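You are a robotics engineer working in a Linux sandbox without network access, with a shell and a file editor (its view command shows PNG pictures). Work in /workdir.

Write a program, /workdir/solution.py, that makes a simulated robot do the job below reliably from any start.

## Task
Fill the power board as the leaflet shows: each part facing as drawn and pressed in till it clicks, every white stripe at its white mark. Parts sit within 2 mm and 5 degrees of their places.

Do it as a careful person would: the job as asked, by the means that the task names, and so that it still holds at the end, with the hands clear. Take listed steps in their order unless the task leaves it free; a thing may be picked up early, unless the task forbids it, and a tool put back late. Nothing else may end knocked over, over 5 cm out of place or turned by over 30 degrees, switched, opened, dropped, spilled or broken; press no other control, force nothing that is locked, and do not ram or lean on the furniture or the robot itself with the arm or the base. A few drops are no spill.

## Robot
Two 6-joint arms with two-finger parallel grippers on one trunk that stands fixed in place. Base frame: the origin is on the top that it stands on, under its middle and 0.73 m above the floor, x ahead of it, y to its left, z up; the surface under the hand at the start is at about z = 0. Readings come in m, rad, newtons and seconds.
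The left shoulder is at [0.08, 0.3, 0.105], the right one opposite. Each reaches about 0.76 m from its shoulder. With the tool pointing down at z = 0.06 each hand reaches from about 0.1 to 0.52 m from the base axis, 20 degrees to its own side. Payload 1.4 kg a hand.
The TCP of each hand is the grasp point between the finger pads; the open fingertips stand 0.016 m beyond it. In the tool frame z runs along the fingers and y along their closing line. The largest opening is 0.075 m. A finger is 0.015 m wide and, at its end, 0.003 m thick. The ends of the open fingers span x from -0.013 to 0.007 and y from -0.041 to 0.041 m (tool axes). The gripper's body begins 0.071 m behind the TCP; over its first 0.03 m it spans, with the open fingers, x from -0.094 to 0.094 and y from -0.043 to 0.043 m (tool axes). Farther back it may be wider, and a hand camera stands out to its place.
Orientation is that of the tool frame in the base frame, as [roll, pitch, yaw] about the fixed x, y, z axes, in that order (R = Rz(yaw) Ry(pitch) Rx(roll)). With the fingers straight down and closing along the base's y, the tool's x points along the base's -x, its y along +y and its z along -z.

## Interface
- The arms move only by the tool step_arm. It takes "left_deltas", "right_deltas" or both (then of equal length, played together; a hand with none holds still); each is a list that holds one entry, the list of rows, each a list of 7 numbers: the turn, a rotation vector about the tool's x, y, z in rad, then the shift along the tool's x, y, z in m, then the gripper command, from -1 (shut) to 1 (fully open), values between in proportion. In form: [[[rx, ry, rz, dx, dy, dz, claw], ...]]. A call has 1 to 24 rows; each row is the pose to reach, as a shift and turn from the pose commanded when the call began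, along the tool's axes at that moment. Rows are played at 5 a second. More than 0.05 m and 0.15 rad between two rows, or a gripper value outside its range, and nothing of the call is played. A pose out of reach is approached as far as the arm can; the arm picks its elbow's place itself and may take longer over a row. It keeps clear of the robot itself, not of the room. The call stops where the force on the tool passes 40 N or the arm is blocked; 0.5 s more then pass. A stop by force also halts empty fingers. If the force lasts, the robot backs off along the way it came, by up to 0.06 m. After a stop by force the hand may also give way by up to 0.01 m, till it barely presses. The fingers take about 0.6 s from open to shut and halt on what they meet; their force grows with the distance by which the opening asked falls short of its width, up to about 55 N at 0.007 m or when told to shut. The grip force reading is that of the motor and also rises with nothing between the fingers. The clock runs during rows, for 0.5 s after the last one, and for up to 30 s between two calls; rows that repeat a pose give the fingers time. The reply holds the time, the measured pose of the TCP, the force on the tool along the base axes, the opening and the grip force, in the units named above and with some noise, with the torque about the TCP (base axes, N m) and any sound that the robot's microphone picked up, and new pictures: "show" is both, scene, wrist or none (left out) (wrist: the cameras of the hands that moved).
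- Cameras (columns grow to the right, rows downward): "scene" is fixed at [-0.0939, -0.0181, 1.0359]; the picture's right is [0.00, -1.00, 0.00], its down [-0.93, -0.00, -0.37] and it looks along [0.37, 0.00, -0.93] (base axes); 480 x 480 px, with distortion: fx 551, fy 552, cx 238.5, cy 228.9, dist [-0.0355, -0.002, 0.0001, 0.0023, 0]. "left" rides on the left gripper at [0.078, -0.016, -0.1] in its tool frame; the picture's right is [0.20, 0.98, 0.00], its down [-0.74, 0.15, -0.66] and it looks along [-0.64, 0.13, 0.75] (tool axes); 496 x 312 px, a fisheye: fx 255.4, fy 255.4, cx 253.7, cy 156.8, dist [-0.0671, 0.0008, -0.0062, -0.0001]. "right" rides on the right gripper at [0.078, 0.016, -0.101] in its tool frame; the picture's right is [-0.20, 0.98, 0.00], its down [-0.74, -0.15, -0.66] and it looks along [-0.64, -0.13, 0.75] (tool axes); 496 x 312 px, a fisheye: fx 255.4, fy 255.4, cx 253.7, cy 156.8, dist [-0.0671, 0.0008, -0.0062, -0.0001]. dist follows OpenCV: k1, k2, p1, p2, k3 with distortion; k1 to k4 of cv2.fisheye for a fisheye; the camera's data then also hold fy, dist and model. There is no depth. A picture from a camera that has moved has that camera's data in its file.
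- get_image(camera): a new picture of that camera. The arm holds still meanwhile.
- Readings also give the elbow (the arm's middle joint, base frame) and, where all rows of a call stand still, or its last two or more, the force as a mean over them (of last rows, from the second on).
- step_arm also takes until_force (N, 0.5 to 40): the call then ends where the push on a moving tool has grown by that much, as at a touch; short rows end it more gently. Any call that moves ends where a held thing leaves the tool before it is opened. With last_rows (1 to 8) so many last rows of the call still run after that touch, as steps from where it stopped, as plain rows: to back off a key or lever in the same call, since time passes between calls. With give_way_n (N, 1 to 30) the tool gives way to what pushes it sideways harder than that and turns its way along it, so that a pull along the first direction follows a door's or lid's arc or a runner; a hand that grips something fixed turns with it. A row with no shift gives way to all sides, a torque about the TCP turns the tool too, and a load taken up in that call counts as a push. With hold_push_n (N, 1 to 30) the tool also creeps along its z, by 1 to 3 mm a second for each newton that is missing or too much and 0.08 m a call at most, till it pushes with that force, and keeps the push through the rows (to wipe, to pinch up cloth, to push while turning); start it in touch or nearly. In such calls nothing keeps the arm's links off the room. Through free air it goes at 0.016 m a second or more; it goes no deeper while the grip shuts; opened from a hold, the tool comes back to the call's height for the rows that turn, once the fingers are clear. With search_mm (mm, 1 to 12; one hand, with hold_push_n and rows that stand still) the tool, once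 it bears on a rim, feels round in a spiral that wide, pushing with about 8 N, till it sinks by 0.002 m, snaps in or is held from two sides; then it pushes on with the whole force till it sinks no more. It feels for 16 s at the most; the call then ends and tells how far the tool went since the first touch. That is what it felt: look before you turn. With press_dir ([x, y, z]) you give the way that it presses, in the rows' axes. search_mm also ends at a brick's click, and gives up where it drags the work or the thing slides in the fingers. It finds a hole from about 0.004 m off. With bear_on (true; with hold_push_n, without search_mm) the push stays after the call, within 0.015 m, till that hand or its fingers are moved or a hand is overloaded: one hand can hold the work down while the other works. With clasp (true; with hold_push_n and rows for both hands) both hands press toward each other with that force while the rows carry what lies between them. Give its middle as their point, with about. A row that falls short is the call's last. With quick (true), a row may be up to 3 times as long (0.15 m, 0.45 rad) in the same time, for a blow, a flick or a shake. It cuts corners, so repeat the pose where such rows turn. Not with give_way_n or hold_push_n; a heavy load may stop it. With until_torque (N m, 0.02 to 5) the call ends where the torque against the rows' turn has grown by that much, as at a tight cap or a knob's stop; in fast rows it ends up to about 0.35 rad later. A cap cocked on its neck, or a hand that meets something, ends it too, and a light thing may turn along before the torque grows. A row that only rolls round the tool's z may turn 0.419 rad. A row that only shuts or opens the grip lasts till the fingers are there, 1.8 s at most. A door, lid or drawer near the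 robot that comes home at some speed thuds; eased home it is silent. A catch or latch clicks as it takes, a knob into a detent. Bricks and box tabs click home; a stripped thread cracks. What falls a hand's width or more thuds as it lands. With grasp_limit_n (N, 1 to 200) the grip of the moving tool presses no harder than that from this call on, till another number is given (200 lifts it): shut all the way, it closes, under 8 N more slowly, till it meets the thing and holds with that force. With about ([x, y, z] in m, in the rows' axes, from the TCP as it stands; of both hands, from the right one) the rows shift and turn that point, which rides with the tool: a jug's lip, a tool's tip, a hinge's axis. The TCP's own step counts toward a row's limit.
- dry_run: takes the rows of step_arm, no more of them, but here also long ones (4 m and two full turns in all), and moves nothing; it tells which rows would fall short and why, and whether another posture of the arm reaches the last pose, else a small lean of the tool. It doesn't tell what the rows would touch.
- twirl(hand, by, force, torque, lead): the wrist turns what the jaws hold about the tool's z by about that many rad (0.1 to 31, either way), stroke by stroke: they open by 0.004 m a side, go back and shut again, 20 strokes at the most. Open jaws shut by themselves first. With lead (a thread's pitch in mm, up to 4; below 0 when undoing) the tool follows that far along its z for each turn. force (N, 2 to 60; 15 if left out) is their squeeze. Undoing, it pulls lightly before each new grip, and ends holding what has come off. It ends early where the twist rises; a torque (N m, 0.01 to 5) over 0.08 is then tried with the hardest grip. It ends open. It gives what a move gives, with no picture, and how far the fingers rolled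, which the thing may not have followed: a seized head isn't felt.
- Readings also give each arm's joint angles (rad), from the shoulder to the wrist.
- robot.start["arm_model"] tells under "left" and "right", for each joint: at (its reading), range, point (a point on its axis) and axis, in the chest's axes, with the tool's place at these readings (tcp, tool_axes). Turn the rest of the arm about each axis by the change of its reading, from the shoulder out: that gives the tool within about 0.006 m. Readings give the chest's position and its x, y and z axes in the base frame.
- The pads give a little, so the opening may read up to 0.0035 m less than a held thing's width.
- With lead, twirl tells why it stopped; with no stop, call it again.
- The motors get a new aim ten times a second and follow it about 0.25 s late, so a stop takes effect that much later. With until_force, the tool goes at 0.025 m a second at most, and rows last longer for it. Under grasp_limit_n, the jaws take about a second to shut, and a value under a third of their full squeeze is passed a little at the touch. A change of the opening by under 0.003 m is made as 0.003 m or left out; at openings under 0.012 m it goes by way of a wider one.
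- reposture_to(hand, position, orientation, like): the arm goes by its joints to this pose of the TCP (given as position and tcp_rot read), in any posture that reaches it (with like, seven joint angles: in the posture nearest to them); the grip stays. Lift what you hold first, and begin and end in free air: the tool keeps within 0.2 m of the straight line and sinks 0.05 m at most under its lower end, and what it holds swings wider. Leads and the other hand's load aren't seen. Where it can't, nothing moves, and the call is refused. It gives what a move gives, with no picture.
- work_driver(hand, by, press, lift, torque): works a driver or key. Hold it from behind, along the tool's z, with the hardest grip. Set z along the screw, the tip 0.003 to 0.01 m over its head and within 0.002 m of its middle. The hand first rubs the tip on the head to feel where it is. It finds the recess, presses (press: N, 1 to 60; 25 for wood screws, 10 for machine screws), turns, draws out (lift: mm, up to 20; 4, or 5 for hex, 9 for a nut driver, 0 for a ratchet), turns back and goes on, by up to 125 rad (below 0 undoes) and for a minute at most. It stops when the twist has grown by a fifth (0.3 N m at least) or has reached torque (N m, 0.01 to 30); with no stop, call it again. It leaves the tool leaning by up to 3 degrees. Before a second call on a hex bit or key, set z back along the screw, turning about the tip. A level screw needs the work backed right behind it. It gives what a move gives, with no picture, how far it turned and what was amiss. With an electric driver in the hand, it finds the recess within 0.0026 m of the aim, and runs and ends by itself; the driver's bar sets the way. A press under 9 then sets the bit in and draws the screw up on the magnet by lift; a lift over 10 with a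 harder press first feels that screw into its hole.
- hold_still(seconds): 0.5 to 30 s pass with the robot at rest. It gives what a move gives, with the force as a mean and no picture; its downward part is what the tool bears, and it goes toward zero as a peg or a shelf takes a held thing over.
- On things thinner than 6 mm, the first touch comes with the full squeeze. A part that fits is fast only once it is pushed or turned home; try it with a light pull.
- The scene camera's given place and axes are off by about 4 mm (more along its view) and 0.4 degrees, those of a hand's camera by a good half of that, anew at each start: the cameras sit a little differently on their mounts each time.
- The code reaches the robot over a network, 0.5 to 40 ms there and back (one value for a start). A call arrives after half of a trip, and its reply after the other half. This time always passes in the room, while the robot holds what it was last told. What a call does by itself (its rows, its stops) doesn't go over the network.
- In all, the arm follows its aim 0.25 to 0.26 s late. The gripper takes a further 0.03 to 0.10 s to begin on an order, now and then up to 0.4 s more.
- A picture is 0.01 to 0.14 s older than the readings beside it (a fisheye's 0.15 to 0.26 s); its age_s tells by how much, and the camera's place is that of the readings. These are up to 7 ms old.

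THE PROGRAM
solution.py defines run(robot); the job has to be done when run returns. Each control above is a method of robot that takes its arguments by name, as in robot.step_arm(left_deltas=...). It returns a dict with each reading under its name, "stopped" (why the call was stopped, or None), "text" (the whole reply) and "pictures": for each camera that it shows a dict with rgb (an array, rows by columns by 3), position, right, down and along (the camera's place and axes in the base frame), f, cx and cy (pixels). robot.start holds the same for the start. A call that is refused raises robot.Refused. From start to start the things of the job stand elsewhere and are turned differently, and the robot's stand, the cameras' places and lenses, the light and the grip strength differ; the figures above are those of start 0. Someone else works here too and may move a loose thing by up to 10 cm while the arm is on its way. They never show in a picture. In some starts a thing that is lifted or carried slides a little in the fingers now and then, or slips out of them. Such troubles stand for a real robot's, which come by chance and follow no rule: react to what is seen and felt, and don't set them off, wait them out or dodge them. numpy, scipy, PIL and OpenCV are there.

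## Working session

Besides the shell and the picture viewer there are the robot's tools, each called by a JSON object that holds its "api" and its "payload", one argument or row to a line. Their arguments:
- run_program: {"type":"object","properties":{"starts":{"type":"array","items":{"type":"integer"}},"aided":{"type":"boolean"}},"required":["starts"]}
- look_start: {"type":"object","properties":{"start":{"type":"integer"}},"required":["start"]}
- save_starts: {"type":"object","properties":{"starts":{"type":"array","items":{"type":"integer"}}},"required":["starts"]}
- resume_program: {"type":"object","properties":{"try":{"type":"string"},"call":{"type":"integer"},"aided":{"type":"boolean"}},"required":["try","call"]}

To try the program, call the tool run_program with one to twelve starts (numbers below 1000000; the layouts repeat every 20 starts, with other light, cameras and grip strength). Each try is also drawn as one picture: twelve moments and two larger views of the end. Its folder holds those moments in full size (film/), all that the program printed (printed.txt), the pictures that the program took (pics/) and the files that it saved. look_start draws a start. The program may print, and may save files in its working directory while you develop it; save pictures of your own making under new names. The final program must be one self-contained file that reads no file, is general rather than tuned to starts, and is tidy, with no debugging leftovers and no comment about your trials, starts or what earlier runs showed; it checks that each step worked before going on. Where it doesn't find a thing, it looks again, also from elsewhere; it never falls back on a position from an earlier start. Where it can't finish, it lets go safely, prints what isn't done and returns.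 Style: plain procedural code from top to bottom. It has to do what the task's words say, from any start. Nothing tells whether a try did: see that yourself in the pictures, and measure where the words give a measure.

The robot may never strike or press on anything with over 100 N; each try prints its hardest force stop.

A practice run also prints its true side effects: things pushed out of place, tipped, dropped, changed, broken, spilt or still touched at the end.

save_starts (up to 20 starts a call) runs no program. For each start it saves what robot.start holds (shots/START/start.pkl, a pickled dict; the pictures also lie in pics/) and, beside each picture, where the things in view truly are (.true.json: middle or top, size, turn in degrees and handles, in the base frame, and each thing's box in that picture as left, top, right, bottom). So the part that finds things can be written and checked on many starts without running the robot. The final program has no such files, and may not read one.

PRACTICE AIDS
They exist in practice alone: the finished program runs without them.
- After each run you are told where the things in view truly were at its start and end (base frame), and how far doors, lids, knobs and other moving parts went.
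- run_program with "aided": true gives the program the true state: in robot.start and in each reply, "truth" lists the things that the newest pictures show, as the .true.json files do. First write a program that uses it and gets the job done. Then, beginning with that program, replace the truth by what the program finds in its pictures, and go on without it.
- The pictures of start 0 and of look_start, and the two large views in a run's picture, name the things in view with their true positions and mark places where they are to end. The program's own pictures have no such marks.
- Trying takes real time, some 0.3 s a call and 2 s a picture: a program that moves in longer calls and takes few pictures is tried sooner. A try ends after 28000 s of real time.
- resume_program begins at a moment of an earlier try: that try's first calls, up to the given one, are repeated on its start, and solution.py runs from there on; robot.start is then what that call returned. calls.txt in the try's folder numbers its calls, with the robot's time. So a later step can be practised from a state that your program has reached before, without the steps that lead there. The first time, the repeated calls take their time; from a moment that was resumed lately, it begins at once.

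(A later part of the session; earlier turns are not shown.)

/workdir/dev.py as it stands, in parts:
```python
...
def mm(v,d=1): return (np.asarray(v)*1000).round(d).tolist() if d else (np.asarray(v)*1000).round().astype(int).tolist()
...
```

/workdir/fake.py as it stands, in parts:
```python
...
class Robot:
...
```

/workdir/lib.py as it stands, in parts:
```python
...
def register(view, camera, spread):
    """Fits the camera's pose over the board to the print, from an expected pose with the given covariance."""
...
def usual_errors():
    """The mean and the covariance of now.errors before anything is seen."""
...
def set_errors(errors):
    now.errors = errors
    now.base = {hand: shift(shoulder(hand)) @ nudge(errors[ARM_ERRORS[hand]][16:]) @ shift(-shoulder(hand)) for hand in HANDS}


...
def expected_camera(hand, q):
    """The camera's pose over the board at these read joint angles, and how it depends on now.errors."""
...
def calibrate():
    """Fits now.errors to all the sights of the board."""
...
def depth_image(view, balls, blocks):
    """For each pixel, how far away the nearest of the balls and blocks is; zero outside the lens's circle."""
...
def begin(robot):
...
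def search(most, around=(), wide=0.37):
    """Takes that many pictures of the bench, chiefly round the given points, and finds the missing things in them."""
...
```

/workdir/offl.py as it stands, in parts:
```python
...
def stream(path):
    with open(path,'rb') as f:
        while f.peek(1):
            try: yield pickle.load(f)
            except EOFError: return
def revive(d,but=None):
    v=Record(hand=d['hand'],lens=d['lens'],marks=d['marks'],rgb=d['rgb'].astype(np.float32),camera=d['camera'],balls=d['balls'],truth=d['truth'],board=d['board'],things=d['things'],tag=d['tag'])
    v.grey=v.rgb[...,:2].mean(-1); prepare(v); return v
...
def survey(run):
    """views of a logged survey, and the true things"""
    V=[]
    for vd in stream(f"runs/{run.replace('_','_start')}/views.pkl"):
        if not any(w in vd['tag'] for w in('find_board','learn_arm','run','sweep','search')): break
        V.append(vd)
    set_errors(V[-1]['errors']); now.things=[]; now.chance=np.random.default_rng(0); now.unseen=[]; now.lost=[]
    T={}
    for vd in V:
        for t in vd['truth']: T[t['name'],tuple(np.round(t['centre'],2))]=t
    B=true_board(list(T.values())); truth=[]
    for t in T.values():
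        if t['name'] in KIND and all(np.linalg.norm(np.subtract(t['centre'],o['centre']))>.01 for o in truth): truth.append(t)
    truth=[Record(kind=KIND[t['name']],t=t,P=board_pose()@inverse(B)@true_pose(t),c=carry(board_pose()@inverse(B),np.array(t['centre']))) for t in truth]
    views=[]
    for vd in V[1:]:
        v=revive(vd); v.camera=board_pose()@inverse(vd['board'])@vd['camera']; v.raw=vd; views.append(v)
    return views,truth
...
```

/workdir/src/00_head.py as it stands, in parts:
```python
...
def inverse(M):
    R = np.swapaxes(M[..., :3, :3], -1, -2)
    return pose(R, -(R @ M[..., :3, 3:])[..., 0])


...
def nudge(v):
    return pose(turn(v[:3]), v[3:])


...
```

View /workdir/v/a.png

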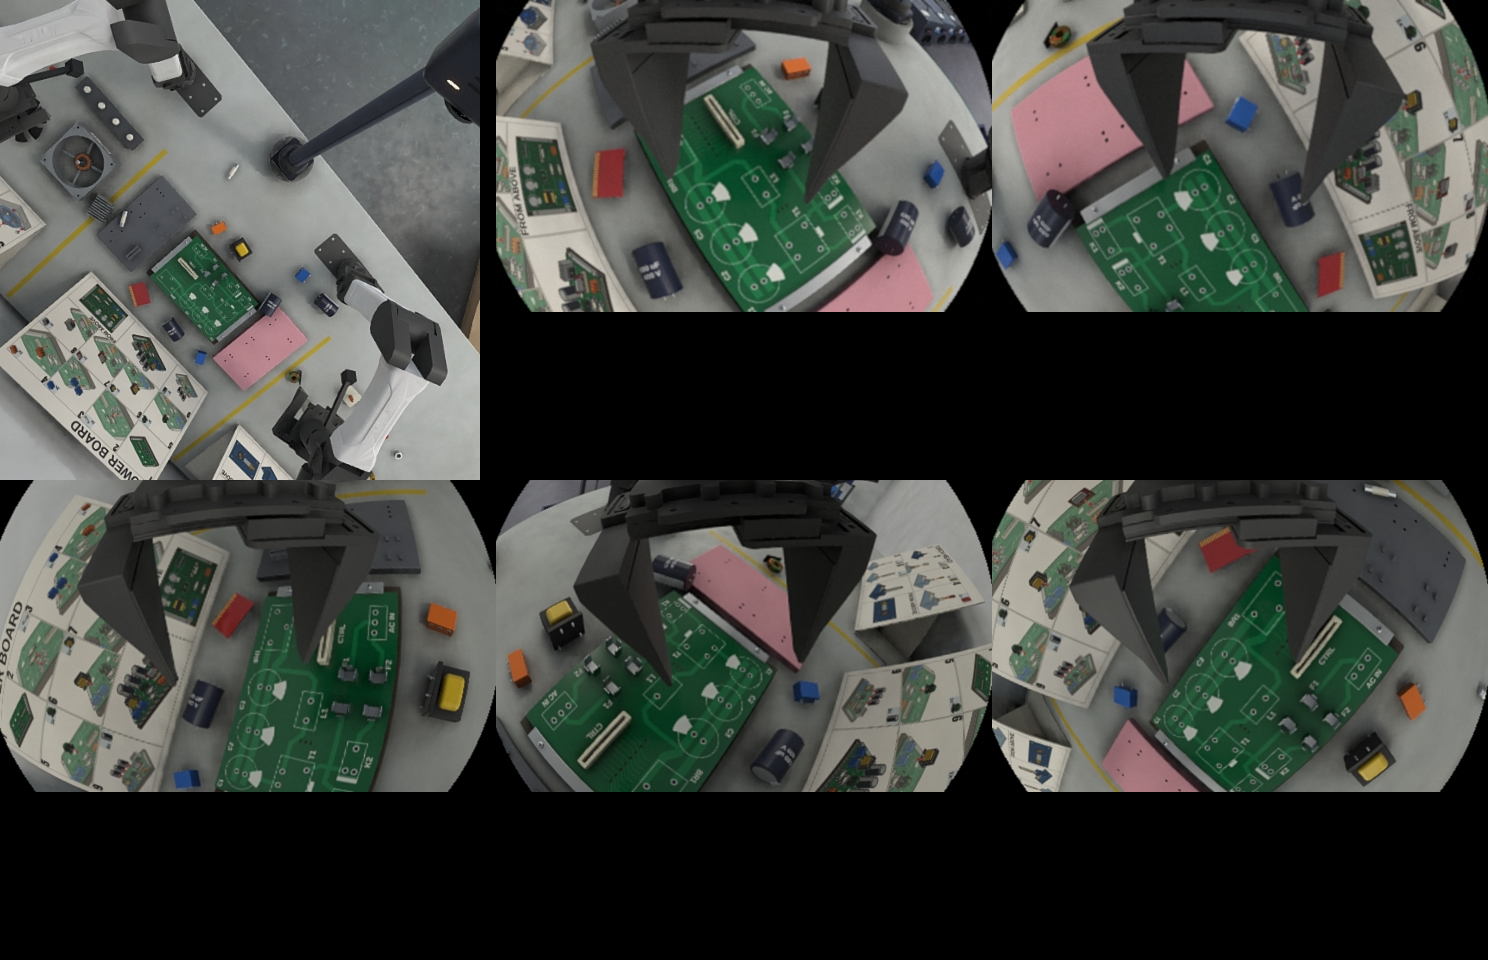

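```bash
cd /workdir; grep -v "^ *(\?[-0-9(].*[0-9]),\? *$" src/10_board.py | sed -n '/^def /,$p' | cut -c1-220
```

```text
def draw_print():
    """The board from above, as a colour picture."""
    fine = 4
    scale = fine / PRINT_STEP
    image = np.full((int(2 * PRINT_SPAN[0] * scale), int(2 * PRINT_SPAN[1] * scale), 3), 95, np.uint8)

    def at(points):
        return np.round(((PRINT_SPAN - np.array(points, float))[:, ::-1] * scale + (fine - 1) / 2) * 16).astype(np.int32)

    def fill(points, colour):
        cv2.fillPoly(image, [at(points)], colour, shift=4)

    def rectangle(x, y, dx, dy):
        return [(x - dx, y - dy), (x - dx, y + dy), (x + dx, y + dy), (x + dx, y - dy)]

    def arc(x, y, r, half=np.pi):
        return [(x - r * np.cos(a), y + r * np.sin(a)) for a in np.linspace(-half, half, 60)]

    def stroke(points, closed, colour, width):
        cv2.polylines(image, [at(points)], closed, colour, int(width * scale), shift=4)

    white = (205, 210, 205)
    fill(rectangle(0, 0, 75, 110), (38, 88, 58))
    for width, points in TRACKS:
        stroke(points, False, (46, 114, 74), width)
    fill(rectangle(49, 97.2, 12, 2.2), (38, 88, 58))
    for x, y, dx, dy in OUTLINES:
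        stroke(rectangle(x, y, dx, dy), True, white, 0.6)
    for bar in WHITE_BARS:
        fill(rectangle(*bar), white)
    for x, y in CIRCLES:
        stroke(arc(x, y, 18.3), True, white, 0.5)
        fill(arc(x, y, 23.5, 0.42) + arc(x, y, 11, 0.42)[::-1], white)
    for x, y in SMALL_CHIPS:
        fill(rectangle(x, y, 0.9, 1.7), (30, 36, 32))
    for x, y, dy in LETTERS:
        fill(rectangle(x, y, 2.4, dy), (120, 150, 130))
    for x, y in HOLES:
        fill(arc(x, y, 2.9), (175, 178, 175))
        fill(arc(x, y, 1.45), (25, 25, 25))
    for side in (-1, 1):
        fill(rectangle(0, side * 114, 60, 6.5), (120, 124, 130))
    fill(rectangle(-8, -66, 5, 31), (190, 186, 170))
    return cv2.resize(image, None, fx=1 / fine, fy=1 / fine, interpolation=cv2.INTER_AREA).astype(np.float32)


def print_marks():
    """Middle and half width of the places of the print that are matched in pictures."""
    corners = [(x + i * dx, y + j * dy) for x, y, dx, dy in OUTLINES for i in (-1, 1) for j in (-1, 1) if y + j * dy < 100]
    wedges = [(x - r, y + j * w) for x, y in CIRCLES for r, w in ((21.5, 9), (12, 4)) for j in (-1, 1)]
    crossings = [(x + 6 * i, y + 17.5 * j) for x, y in CIRCLES for i in (-1, 1) for j in (-1, 1)]
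    others = [(-23.5, 75), (7, 40), (-2, -20), (-34, 68), (-34, 54), (-42, -76), (-60, -50), (16, -47), (16, -75), (-7, 36)]
    return [(x, y, 4) for x, y in HOLES + corners + wedges] + [(x, y, 6) for x, y in crossings + others]


PRINT, MARKS = draw_print(), print_marks()
PRINT_GREY = PRINT[..., :2].mean(-1)


def from_above(lens, image, camera, span, step):
    """The image as it lies on the plane z = 0 of the frame in which the camera's pose is given."""
    rows, columns = np.round(2 * np.array(span) / step).astype(int)
    xs, ys = np.meshgrid(*[top - step * (4 * np.arange(-1, n // 4 + 2) + 1.5) for top, n in zip(span, (rows, columns))], indexing="ij")
    pixels = project(lens, carry(inverse(camera), np.stack([xs, ys, 0 * xs], -1).reshape(-1, 3) * MM)).reshape(xs.shape + (2,))
    return cv2.remap(image, cv2.resize(pixels.astype(np.float32), None, fx=4, fy=4)[4:rows + 4, 4:columns + 4], None, cv2.INTER_LINEAR)


def greenness(rgb):
    return np.clip((rgb[..., 1] - np.maximum(rgb[..., 0], rgb[..., 2])) / (rgb[..., 1] + 10), -0.05, 0.3)


def print_search(view, camera, reach, headings, heights):
    """The camera's pose over the board at which the green of the picture best matches the board, and that match."""
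    wanted = cv2.resize(greenness(PRINT), None, fx=0.25, fy=0.25, interpolation=cv2.INTER_AREA)
    green, best = cv2.GaussianBlur(greenness(view.rgb), (0, 0), 0.7), (-1, camera)
    for heading, height in zip(*grid(headings, heights)):
        trial = pose(turn(heading * Z), height * Z) @ camera
        match = cv2.matchTemplate(from_above(view.lens, green, trial, PRINT_SPAN + reach, 2), wanted, cv2.TM_CCOEFF_NORMED)
        if match.max() > best[0]:
            cell = np.unravel_index(match.argmax(), match.shape)
            best = match.max(), shift(np.r_[2 * np.array(cell) - reach, 0] * MM) @ trial
    return best


def print_matches(view, camera, reach):
    """Marks of the print that are found within reach (mm) of where they are expected: points, pixels, quality."""
    above = from_above(view.lens, view.grey, camera, PRINT_SPAN, PRINT_STEP)
    free = from_above(view.lens, view.free, camera, PRINT_SPAN, PRINT_STEP)
    w, found = int(reach / PRINT_STEP), []
    for x, y, half in MARKS:
        r, c, h = *np.round((PRINT_SPAN - (x, y)) / PRINT_STEP).astype(int), int(half / PRINT_STEP)
        point = np.r_[PRINT_SPAN - np.array([r, c]) * PRINT_STEP, 0] * MM
        line = camera[:3, 3] - point
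        grain = np.linalg.norm(line) / view.lens["f"] / (PRINT_STEP * MM) / np.sqrt(max(unit(line)[2], 0.01))
        if min(r, c) < h + w or free[r - h:r + h + 1, c - h:c + h + 1].min() < 0.9 or grain > 6:
            continue
        patch = cv2.GaussianBlur(PRINT_GREY[r - h - 6:r + h + 7, c - h - 6:c + h + 7], (0, 0), 0.65 * grain)[6:-6, 6:-6]
        match = cv2.matchTemplate(above[r - h - w:r + h + w + 1, c - h - w:c + h + w + 1], patch, cv2.TM_CCOEFF_NORMED)
        i, j = np.unravel_index(match.argmax(), match.shape)
        if match[i, j] > 0.75 and 0 < i < match.shape[0] - 1 and 0 < j < match.shape[1] - 1:
            off = np.array([i - w + peak(*match[i - 1:i + 2, j]), j - w + peak(*match[i, j - 1:j + 2]), 0])
            found.append([*point, *project(view.lens, carry(inverse(camera), point - off * PRINT_STEP * MM)), match[i, j]])
    found = np.array(found).reshape(-1, 6)
    return found[:, :3], found[:, 3:5], found[:, 5]


def peak(before, at, after):
    """Where the top of a parabola through three values lies."""
    return (before - after) / (2 * (before + after - 2 * at) - 1e-9)


def fit_camera(lens, camera, spread, points, pixels, quality):
    """The camera's pose from matched points and an expected pose; the points' information, their pull and their number."""
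    fitted, trust = camera, np.linalg.inv(spread)
    noise = 0.12 + 1.2 * (1 - quality)
    for tolerance in (1000, 30, 12, 8, 5, 3, 2, 2, 2):
        seen = carry(inverse(fitted), points)
        miss = (pixels - project(lens, seen)) / noise[:, None]
        weight = 1 / (1 + (miss ** 2).sum(1) / tolerance ** 2) ** 2
        J = -pixel_jacobian(lens, seen) @ motion_jacobian(seen) / noise[:, None, None]
        told = np.einsum("n,nai,naj->ij", weight, J, J)
        pull = np.einsum("n,nai,na->i", weight, J, miss)
        fitted = fitted @ nudge(np.linalg.solve(told + trust, pull + trust @ gap(fitted, camera)))
    return fitted, told, trust @ gap(camera, fitted), int((weight > 0.3).sum())


def register(view, camera, spread):
    """Fits the camera's pose over the board to the print, from an expected pose with the given covariance."""
    J = motion_jacobian(inverse(camera)[:3, 3])
    doubt = np.sqrt(np.trace(J @ spread @ J.T)) / MM
    best, starts, reaches, leeway = (camera, np.zeros((6, 6)), np.zeros(6), 0), [camera], (3.5, 1.5) if doubt < 2.2 else (6.5, 3, 1.5), spread
    if (from_above(view.lens, greenness(view.rgb), camera, PRINT_SPAN, 4) > 0.12).mean() < (0.15 if doubt > 4 else 0.02):
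        return best
    if doubt > 4:
        reach = 2 * int(min(doubt + 4, 25))
        found = print_search(view, camera, reach, np.arange(-2, 3) * reach / 1200, np.array([-1, 0, 1]) * reach / 4000)[1]
        around = np.array([(0, 0, 0), (1, 1, 0), (-1, -1, 0), (1, -1, 0), (-1, 1, 0)]) * 0.006
        starts = [shift(step) @ start for step in around for start in (found, camera)]
        reaches, leeway = (6, 4, 2.5, 1.5), np.diag([0.06] * 3 + [0.02] * 3) ** 2
    for start in starts:
        result = (start,)
        for reach in reaches:
            result = fit_camera(view.lens, start, leeway, *print_matches(view, result[0], reach))
        miss = gap(camera, result[0])
        if result[3] > best[3] and miss @ np.linalg.solve(spread, miss) < 150 and (doubt <= 4 or result[3] >= 18):
            best = result
        if best[3] >= 30:
            break
    return best
```

```bash
cd /workdir; cat > /tmp/cal.py <<'E'
from offl import *
import sys,itertools
for run in sys.argv[1:]:
  V=list(itertools.islice(stream(f"runs/{run.replace('_','_start')}/views.pkl"),32))
  for i,v in enumerate(V):
    if v['hand']=='scene' or (i>16 and v['marks']<10): continue
    e=v['errors']; a=e[ARM_ERRORS[v['hand']]]
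    print(i,v['hand'],v['marks'],v['tag'][:9],'B',mm(e[:4]),'j',mm(a[:6],0),'cam',mm(a[6:12],0),'sag',mm(a[12:16],0),'base',mm(a[16:],0),'q',v['q'].round(1))
E
PYTHONPATH=.:$PYTHONPATH python /tmp/cal.py 022_75 | tr -d ' ' 
```

```text
1left57learn_armB[349.8,104.9,21.0,18.9]j[2,6,4,49,15,-67]cam[0,0,0,0,0,-1]sag[0,0,6,6]base[4,-16,0,11,-1,0]q[0.80.31.51.31.9-1.4]
2left58learn_armB[351.2,105.1,21.0,13.3]j[2,7,4,44,29,-72]cam[-4,-1,-1,1,0,-1]sag[1,0,6,7]base[1,-9,0,10,-1,0]q[-0.10.51.41.30.90.7]
3left69learn_armB[350.7,105.7,21.0,12.5]j[2,2,8,46,31,-73]cam[-4,-2,-1,1,1,0]sag[0,0,6,8]base[0,-8,0,11,-1,-1]q[-0.1-0.32.30.70.81.7]
4left55learn_armB[350.4,105.7,21.0,15.8]j[2,0,9,44,31,-69]cam[-4,-3,-2,1,1,-1]sag[0,0,6,7]base[0,-7,0,10,-1,-2]q[0.7-0.42.30.51.5-1.6]
5left60learn_armB[350.5,106.1,21.0,10.9]j[1,1,9,48,31,-75]cam[-6,-1,0,0,1,-1]sag[1,0,7,6]base[-1,-8,0,11,-1,-2]q[0.80.51.31.42.1.3]
6right60learn_armB[353.6,106.6,21.0,10.3]j[8,11,11,59,5,-47]cam[1,-1,-1,0,-1,-1]sag[1,0,6,6]base[-5,-15,0,11,0,-1]q[0.81.0.41.31.20.9]
7right73learn_armB[352.1,104.3,21.0,4.6]j[12,8,0,60,9,-40]cam[-1,-5,-1,-6,-1,-1]sag[2,-1,6,7]base[-4,-9,1,12,0,0]q[1.40.41.60.52.3-1.6]
8right1learn_armB[352.1,104.3,21.0,4.6]j[12,8,0,60,9,-40]cam[-1,-5,-1,-6,-1,-1]sag[2,-1,6,7]base[-4,-9,1,12,0,0]q[0.90.21.70.51.61.9]
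9right19learn_armB[350.0,102.5,21.0,-2.9]j[16,1,12,58,16,-32]cam[-3,-2,3,-8,0,-1]sag[1,0,7,6]base[-4,-8,1,12,0,0]q[1.10.71.1.11.8-1.2]
10right0learn_armB[350.0,102.5,21.0,-2.9]j[16,1,12,58,16,-32]cam[-3,-2,3,-8,0,-1]sag[1,0,7,6]base[-4,-8,1,12,0,0]q[0.60.61.31.0.91.3]
11right44learn_armB[349.6,102.1,21.0,-0.4]j[11,2,14,52,7,-37]cam[-4,-4,1,-8,0,-6]sag[2,-1,3,7]base[-5,-13,1,11,1,-2]q[1.0.2.10.1.5-1.7]
12right0learn_armB[349.6,102.1,21.0,-0.4]j[11,2,14,52,7,-37]cam[-4,-4,1,-8,0,-6]sag[2,-1,3,7]base[-5,-13,1,11,1,-2]q[0.80.70.81.41.1-0.7]
13right0learn_armB[349.6,102.1,21.0,-0.4]j[11,2,14,52,7,-37]cam[-4,-4,1,-8,0,-6]sag[2,-1,3,7]base[-5,-13,1,11,1,-2]q[0.7-0.22.5-0.11.31.8]
14right0learn_armB[349.6,102.1,21.0,-0.4]j[11,2,14,52,7,-37]cam[-4,-4,1,-8,0,-6]sag[2,-1,3,7]base[-5,-13,1,11,1,-2]q[1.30.70.91.42.21.7]
16right1sweep/seaB[349.6,102.1,21.0,-0.4]j[11,2,14,52,7,-37]cam[-4,-4,1,-8,0,-6]sag[2,-1,3,7]base[-5,-13,1,11,1,-2]q[0.90.51.21.21.31.2]
17left54sweep/seaB[349.5,102.1,21.0,-0.3]j[10,3,7,48,31,-79]cam[-6,1,-1,0,0,-1]sag[0,0,7,6]base[-2,-8,-1,11,-2,-1]q[0.40.41.51.31.21.]
18left44sweep/seaB[349.5,102.1,21.0,-0.2]j[10,3,7,48,31,-79]cam[-6,0,-2,0,0,-1]sag[0,0,6,6]base[-2,-8,-1,11,-2,-1]q[0.9-0.2.21.2.2-1.5]
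21left18sweep/seaB[349.4,102.1,21.0,0.1]j[10,3,7,49,31,-78]cam[-6,0,-2,0,0,-1]sag[0,0,7,7]base[-2,-8,-1,11,-2,-1]q[0.30.51.51.2.3-1.4]
25left57sweep/seaB[349.3,102.1,21.0,0.2]j[10,3,7,48,31,-79]cam[-6,0,-2,0,0,-1]sag[0,0,7,7]base[-2,-8,-1,11,-2,-1]q[-0.40.41.41.40.81.3]
29right66sweep/seaB[350.1,102.5,21.0,2.6]j[10,4,6,56,5,-38]cam[-5,-4,0,-7,0,-6]sag[3,0,5,6]base[-5,-13,1,12,1,-2]q[1.10.11.61.31.9-1.8]
```

```bash
cd /workdir; cat > /tmp/cal2.py <<'E'
from offl import *
import sys,itertools,fake
run=sys.argv[1]
V=list(itertools.islice(stream(f"runs/{run.replace('_','_start')}/views.pkl"),60))
begin(fake.Robot(0))
for h in HANDS:
    v=next(v for v in V if v['hand']==h); set_errors(v['errors']); now.mount[h]=inverse(v['tool'])@v['camera']@inverse(nudge(v['errors'][ARM_ERRORS[h]][6:12]))
now.first_errors,now.first_spread=usual_errors(); now.first_errors[:4]=V[0]['errors'][:4]; now.first_errors[:4]=[.35,.1,.021,0]
S=[]
for i,d in enumerate(V):
    if d['hand']=='scene': continue
    v=revive(d); v.free=np.float32(depth_image(v,v.balls,[])>5); cam=inverse(d['board'])@d['camera']
    f,told,pull,m=register(v,cam,np.diag([.04]*3+[.015]*3)**2)
    if m>=18: S.append(Record(i=i,hand=d['hand'],q=d['q'],camera=f,told=told,pull=pull,marks=m)); print(i,d['hand'][0],d['marks'],m,mm(gap(cam,f),0),d['t'])
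for drop in ([],[6],[7]):
  now.sights=[s for s in S if s.i not in drop]; set_errors(now.first_errors)
  for _ in range(3): calibrate()
  print('drop',drop,mm(now.errors[:4]),mm(now.errors[ARM_ERRORS['right']],0))
  print(*[f"{s.i}{mm(gap(expected_camera(s.hand,s.q)[0],s.camera),0)}".replace(' ','') for s in S if s.hand=='right'])
E
PYTHONPATH=.:$PYTHONPATH python /tmp/cal2.py 022_75; grep -B3 -e 'view#[678] ' runs/022_start75/trace.txt | cut -c1-200
```

```text
1 l 57 57 [0, 0, 0, 0, 0, 0] 9.6
2 l 58 58 [0, 0, 0, 0, 0, 0] 14.5
3 l 69 69 [1, -1, 0, 0, 0, 0] 17.1
4 l 55 55 [-1, 1, -1, 0, 0, 0] 22.5
5 l 60 60 [0, 0, 0, 0, 0, 0] 26.8
6 r 60 60 [0, 0, 0, 0, 0, 0] 32.8
7 r 73 77 [0, 0, 0, 0, 0, 0] 37.5
8 r 1 60 [0, 19, 10, 6, 0, -4] 42.9
9 r 19 59 [-10, -9, 0, 2, -2, -2] 47.8
10 r 0 70 [1, 31, 10, 8, 6, -6] 52.3
11 r 44 43 [0, -1, -1, 0, 0, 0] 57.2
12 r 0 48 [-19, 1, -9, 1, 4, -1] 60.1
13 r 0 52 [-6, 14, 4, 8, -1, -1] 63.7
14 r 0 65 [-3, 4, 12, 10, 2, -1] 66.4
16 r 1 50 [-7, 19, 13, 8, 4, -1] 72.9
17 l 54 54 [2, -1, 0, 0, 1, 0] 78.4
18 l 44 44 [-3, -2, 0, 1, -1, 0] 83.3
25 l 57 58 [1, -1, 0, 0, 0, 0] 122.0
29 r 66 68 [0, 2, 1, -1, 0, -1] 162.7
33 l 56 54 [2, 1, 1, 0, 1, 0] 185.1
36 l 53 53 [1, 0, 0, 0, 0, 0] 201.9
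37 r 1 36 [-4, 2, 8, 10, 2, 3] 207.7
38 l 22 23 [2, 12, 0, -3, 0, 2] 213.2
40 r 0 25 [3, -11, -7, 3, 2, -2] 225.2
41 r 1 21 [-9, 10, 4, 3, 6, 0] 228.2
42 r 3 56 [4, 6, 4, 8, 0, -1] 231.6
44 l 62 62 [0, -1, 0, 0, 0, 0] 239.1
46 r 1 56 [-1, 17, 12, 8, 4, -3] 251.6
48 l 37 36 [-2, -1, 0, 0, 0, 0] 259.4
52 l 42 40 [0, 0, -1, 1, 0, 1] 279.5
56 r 1 29 [-1, 12, 12, 7, 6, 1] 299.6
drop [] [349.9, 103.0, 21.1, 6.2] [6, 13, -12, 59, 2, -43, -7, 0, 1, -3, 2, -7, 2, -2, 8, 5, -4, -16, 0, 13, 3, -5]
6[12,-18,-8,-5,-5,1] 7[1,3,-1,0,0,0] 8[1,7,1,-1,0,0] 9[-4,-3,-1,-1,0,-1] 10[2,5,2,1,1,-2] 11[-3,0,-1,1,0,0] 12[-3,1,-3,0,2,0] 13[-1,3,0,-1,0,0] 14[-1,4,3,1,0,0] 16[-3,5,2,1,0,0] 29[-1,4,3,0,0,0] 37[0,-5,4,2,0,3] 40[6,-6,-5,3,1,0] 41[3,4,1,0,1,-2] 42[3,-3,-1,0,-1,1] 46[-2,2,3,1,1,-1] 56[2,1,4,-1,2,0]
drop [6] [348.2, 102.1, 21.0, 4.1] [4, 13, 3, 47, -1, -44, -7, 1, 2, -3, 2, -7, 1, 1, 4, 7, -2, -21, 0, 11, 3, -2]
6[16,-25,-11,-7,-7,3] 7[1,2,-1,0,0,1] 8[0,3,-1,-1,0,-1] 9[-2,-2,0,0,-1,0] 10[2,-1,1,0,0,0] 11[-2,-2,2,0,0,1] 12[1,0,-1,0,0,-1] 13[-2,0,0,0,0,0] 14[-1,2,0,0,0,-1] 16[-2,1,0,0,0,0] 29[0,2,1,0,0,0] 37[0,-4,5,1,1,1] 40[8,-7,-6,2,1,0] 41[2,4,-1,-1,1,-2] 42[3,-1,-2,0,-1,0] 46[-2,-1,0,0,0,0] 56[3,2,3,-1,2,0]
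drop [7] [349.9, 103.0, 21.1, 6.2] [7, 13, -13, 59, 3, -43, -7, 0, 1, -3, 2, -8, 1, -2, 8, 4, -4, -15, 0, 13, 3, -5]
6[12,-18,-9,-5,-5,1] 7[1,4,-2,0,-1,1] 8[1,7,1,-1,0,0] 9[-4,-2,-1,-1,0,-1] 10[1,5,2,1,1,-2] 11[-3,1,-1,1,0,0] 12[-3,1,-3,0,2,0] 13[-1,3,0,-1,0,0] 14[-1,4,2,1,0,0] 16[-3,5,2,1,0,0] 29[-1,4,3,0,0,0] 37[0,-5,3,2,0,3] 40[5,-6,-5,3,1,0] 41[3,3,1,0,1,-2] 42[3,-3,-1,0,-1,1] 46[-2,2,3,1,1,-1] 56[2,1,4,-1,2,0]
  view#5 left m60 learn_arm/get_ready
    29.4 follow/travel   l p[298.6,423.5,168.5] e[4,-16,6,-8,-12,-7] f[2.2,1.6,1.6] w75.0
    32.8 follow/travel   r p[364.9,139.5,119.6] e[1,19,-65,20,-13,12] f[-2.4,-2.4,-2.2] w75.0
  view#6 right m60 learn_arm/get_ready
    37.5 follow/travel   r p[297.0,119.2,141.1] e[5,-30,16,-20,13,-13] f[-0.1,5.6,0.6] w75.0
  view#7 right m73 learn_arm/get_ready
    42.9 follow/travel   r p[348.9,91.7,131.1] e[-5,-25,18,-19,-7,12] f[2.2,3.6,0.5] w75.0
  view#8 right m1 learn_arm/get_ready
```

```bash
cd /workdir; sed -n 1,32p runs/022_start75/calls.txt | tr '\n' ';'; echo; ls runs/022_start75/pics | head -8; cat runs/022_start75/pics/$(ls runs/022_start75/pics | grep right.json | head -2 | tail -1) | head -c 900; echo; grep -h "follow/travel" runs/022_start*/trace.txt | python3 -c "
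import sys,re,numpy as np
E=[];P=[]
for l in sys.stdin:
    m=re.search(r' ([lr]) p\[([^]]*)\] e\[([^]]*)\]',l)
    if m: p=np.array(m[2].split(','),float); E.append(np.array(m[3].split(','),float)); P.append(np.hypot(p[0]-60,p[1]-(300 if m[1]=='l' else -300)))
E=np.abs(E);P=np.array(P)
for lo,hi in ((0,300),(300,400),(400,450),(450,500),(500,550),(550,900)):
    k=(P>=lo)&(P<hi); print(lo,k.sum(),np.percentile(E[k],[50,95,100],axis=0).round().T.tolist())
"
```

```text
1 0.8 s reposture_to;2 2.5 s step_arm;3 3.3 s reposture_to;4 5.1 s step_arm;5 5.1 s get_image;6 8.0 s step_arm;7 9.6 s step_arm;8 9.6 s get_image;9 12.6 s step_arm;10 14.5 s step_arm;11 14.6 s get_image;12 17.1 s step_arm;13 17.1 s get_image;14 19.8 s step_arm;15 22.5 s step_arm;16 22.5 s get_image;17 25.1 s step_arm;18 26.8 s step_arm;19 26.9 s get_image;20 29.4 s step_arm;21 32.8 s step_arm;22 32.9 s get_image;23 35.6 s step_arm;24 37.5 s step_arm;25 37.5 s get_image;26 40.4 s step_arm;27 42.9 s step_arm;28 42.9 s get_image;29 45.6 s step_arm;30 47.8 s step_arm;31 47.8 s get_image;32 50.4 s step_arm;
000_left.json
000_left.png
000_right.json
000_right.png
000_scene.json
000_scene.png
006_scene.json
006_scene.png
{"position": [0.2942, 0.1036, 0.2242], "right": [0.2286, 0.8448, 0.4838], "down": [0.7756, -0.4585, 0.434], "along": [0.5884, 0.276, -0.76], "f": 255.4, "cx": 253.7, "cy": 156.8, "fy": 255.4, "dist": [-0.0671, 0.0008, -0.0062, -0.0001], "model": "fisheye", "age_s": 0.194}
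0 854 [[5.0, 11.0, 29.0], [12.0, 20.0, 30.0], [13.0, 23.0, 33.0], [11.0, 19.0, 51.0], [12.0, 20.0, 46.0], [11.0, 19.0, 60.0]]
300 398 [[5.0, 9.0, 15.0], [16.0, 24.0, 34.0], [14.0, 25.0, 35.0], [11.0, 24.0, 48.0], [13.0, 22.0, 43.0], [10.0, 17.0, 24.0]]
400 174 [[4.0, 8.0, 15.0], [18.0, 30.0, 40.0], [14.0, 30.0, 57.0], [11.0, 25.0, 36.0], [12.0, 21.0, 43.0], [10.0, 16.0, 29.0]]
450 114 [[4.0, 7.0, 11.0], [20.0, 32.0, 44.0], [15.0, 35.0, 52.0], [12.0, 26.0, 30.0], [12.0, 20.0, 23.0], [11.0, 17.0, 19.0]]
500 38 [[3.0, 8.0, 9.0], [22.0, 36.0, 43.0], [19.0, 49.0, 65.0], [9.0, 32.0, 44.0], [12.0, 19.0, 20.0], [11.0, 15.0, 16.0]]
550 4 [[2.0, 5.0, 6.0], [20.0, 28.0, 29.0], [18.0, 26.0, 26.0], [15.0, 21.0, 21.0], [12.0, 16.0, 16.0], [12.0, 16.0, 17.0]]
```

```bash
cd /workdir && ls && wc -l src/*.py
```

```text
__pycache__
an1.py
ba.py
ba2.py
build.py
cal1.pkl
cal1.py
cal2.pkl
cal2.py
cal3.py
cal4.pkl
cam.py
carve.py
crops.py
dev.py
dev_old.py
drv.py
dry.py
dry2.py
ed.py
exp_insert.py
fake.py
fitdev.py
fits.pkl
fuses.py
fv.py
inerr.py
kin.py
lib.py
mfit.py
mosaic.png
nth.py
obs.pkl
obs.py
offl.py
ortho.py
pics
pk.py
plan1.py
plot.py
refits.py
rfv.py
runs
shots
show.py
sock.py
sol_stub.py
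solution.py
src
start0
t1.py
t10.py
t11.py
t12.py
t13.py
t14.py
t15.py
t16.py
t17.py
t2.py
t3.py
t4.py
t5.py
t6.py
t7.py
t8.py
t9.py
tr.sh
truth.py
two.sh
v
   214 src/00_head.py
   124 src/05_shapes.py
   172 src/10_board.py
   152 src/15_sight.py
   141 src/20_calib.py
   161 src/25_room.py
   229 src/30_motion.py
    63 src/40_things.py
   189 src/45_looking.py
   174 src/47_finding.py
   290 src/50_grasps.py
   308 src/60_handling.py
   139 src/70_job.py
  2356 total
```

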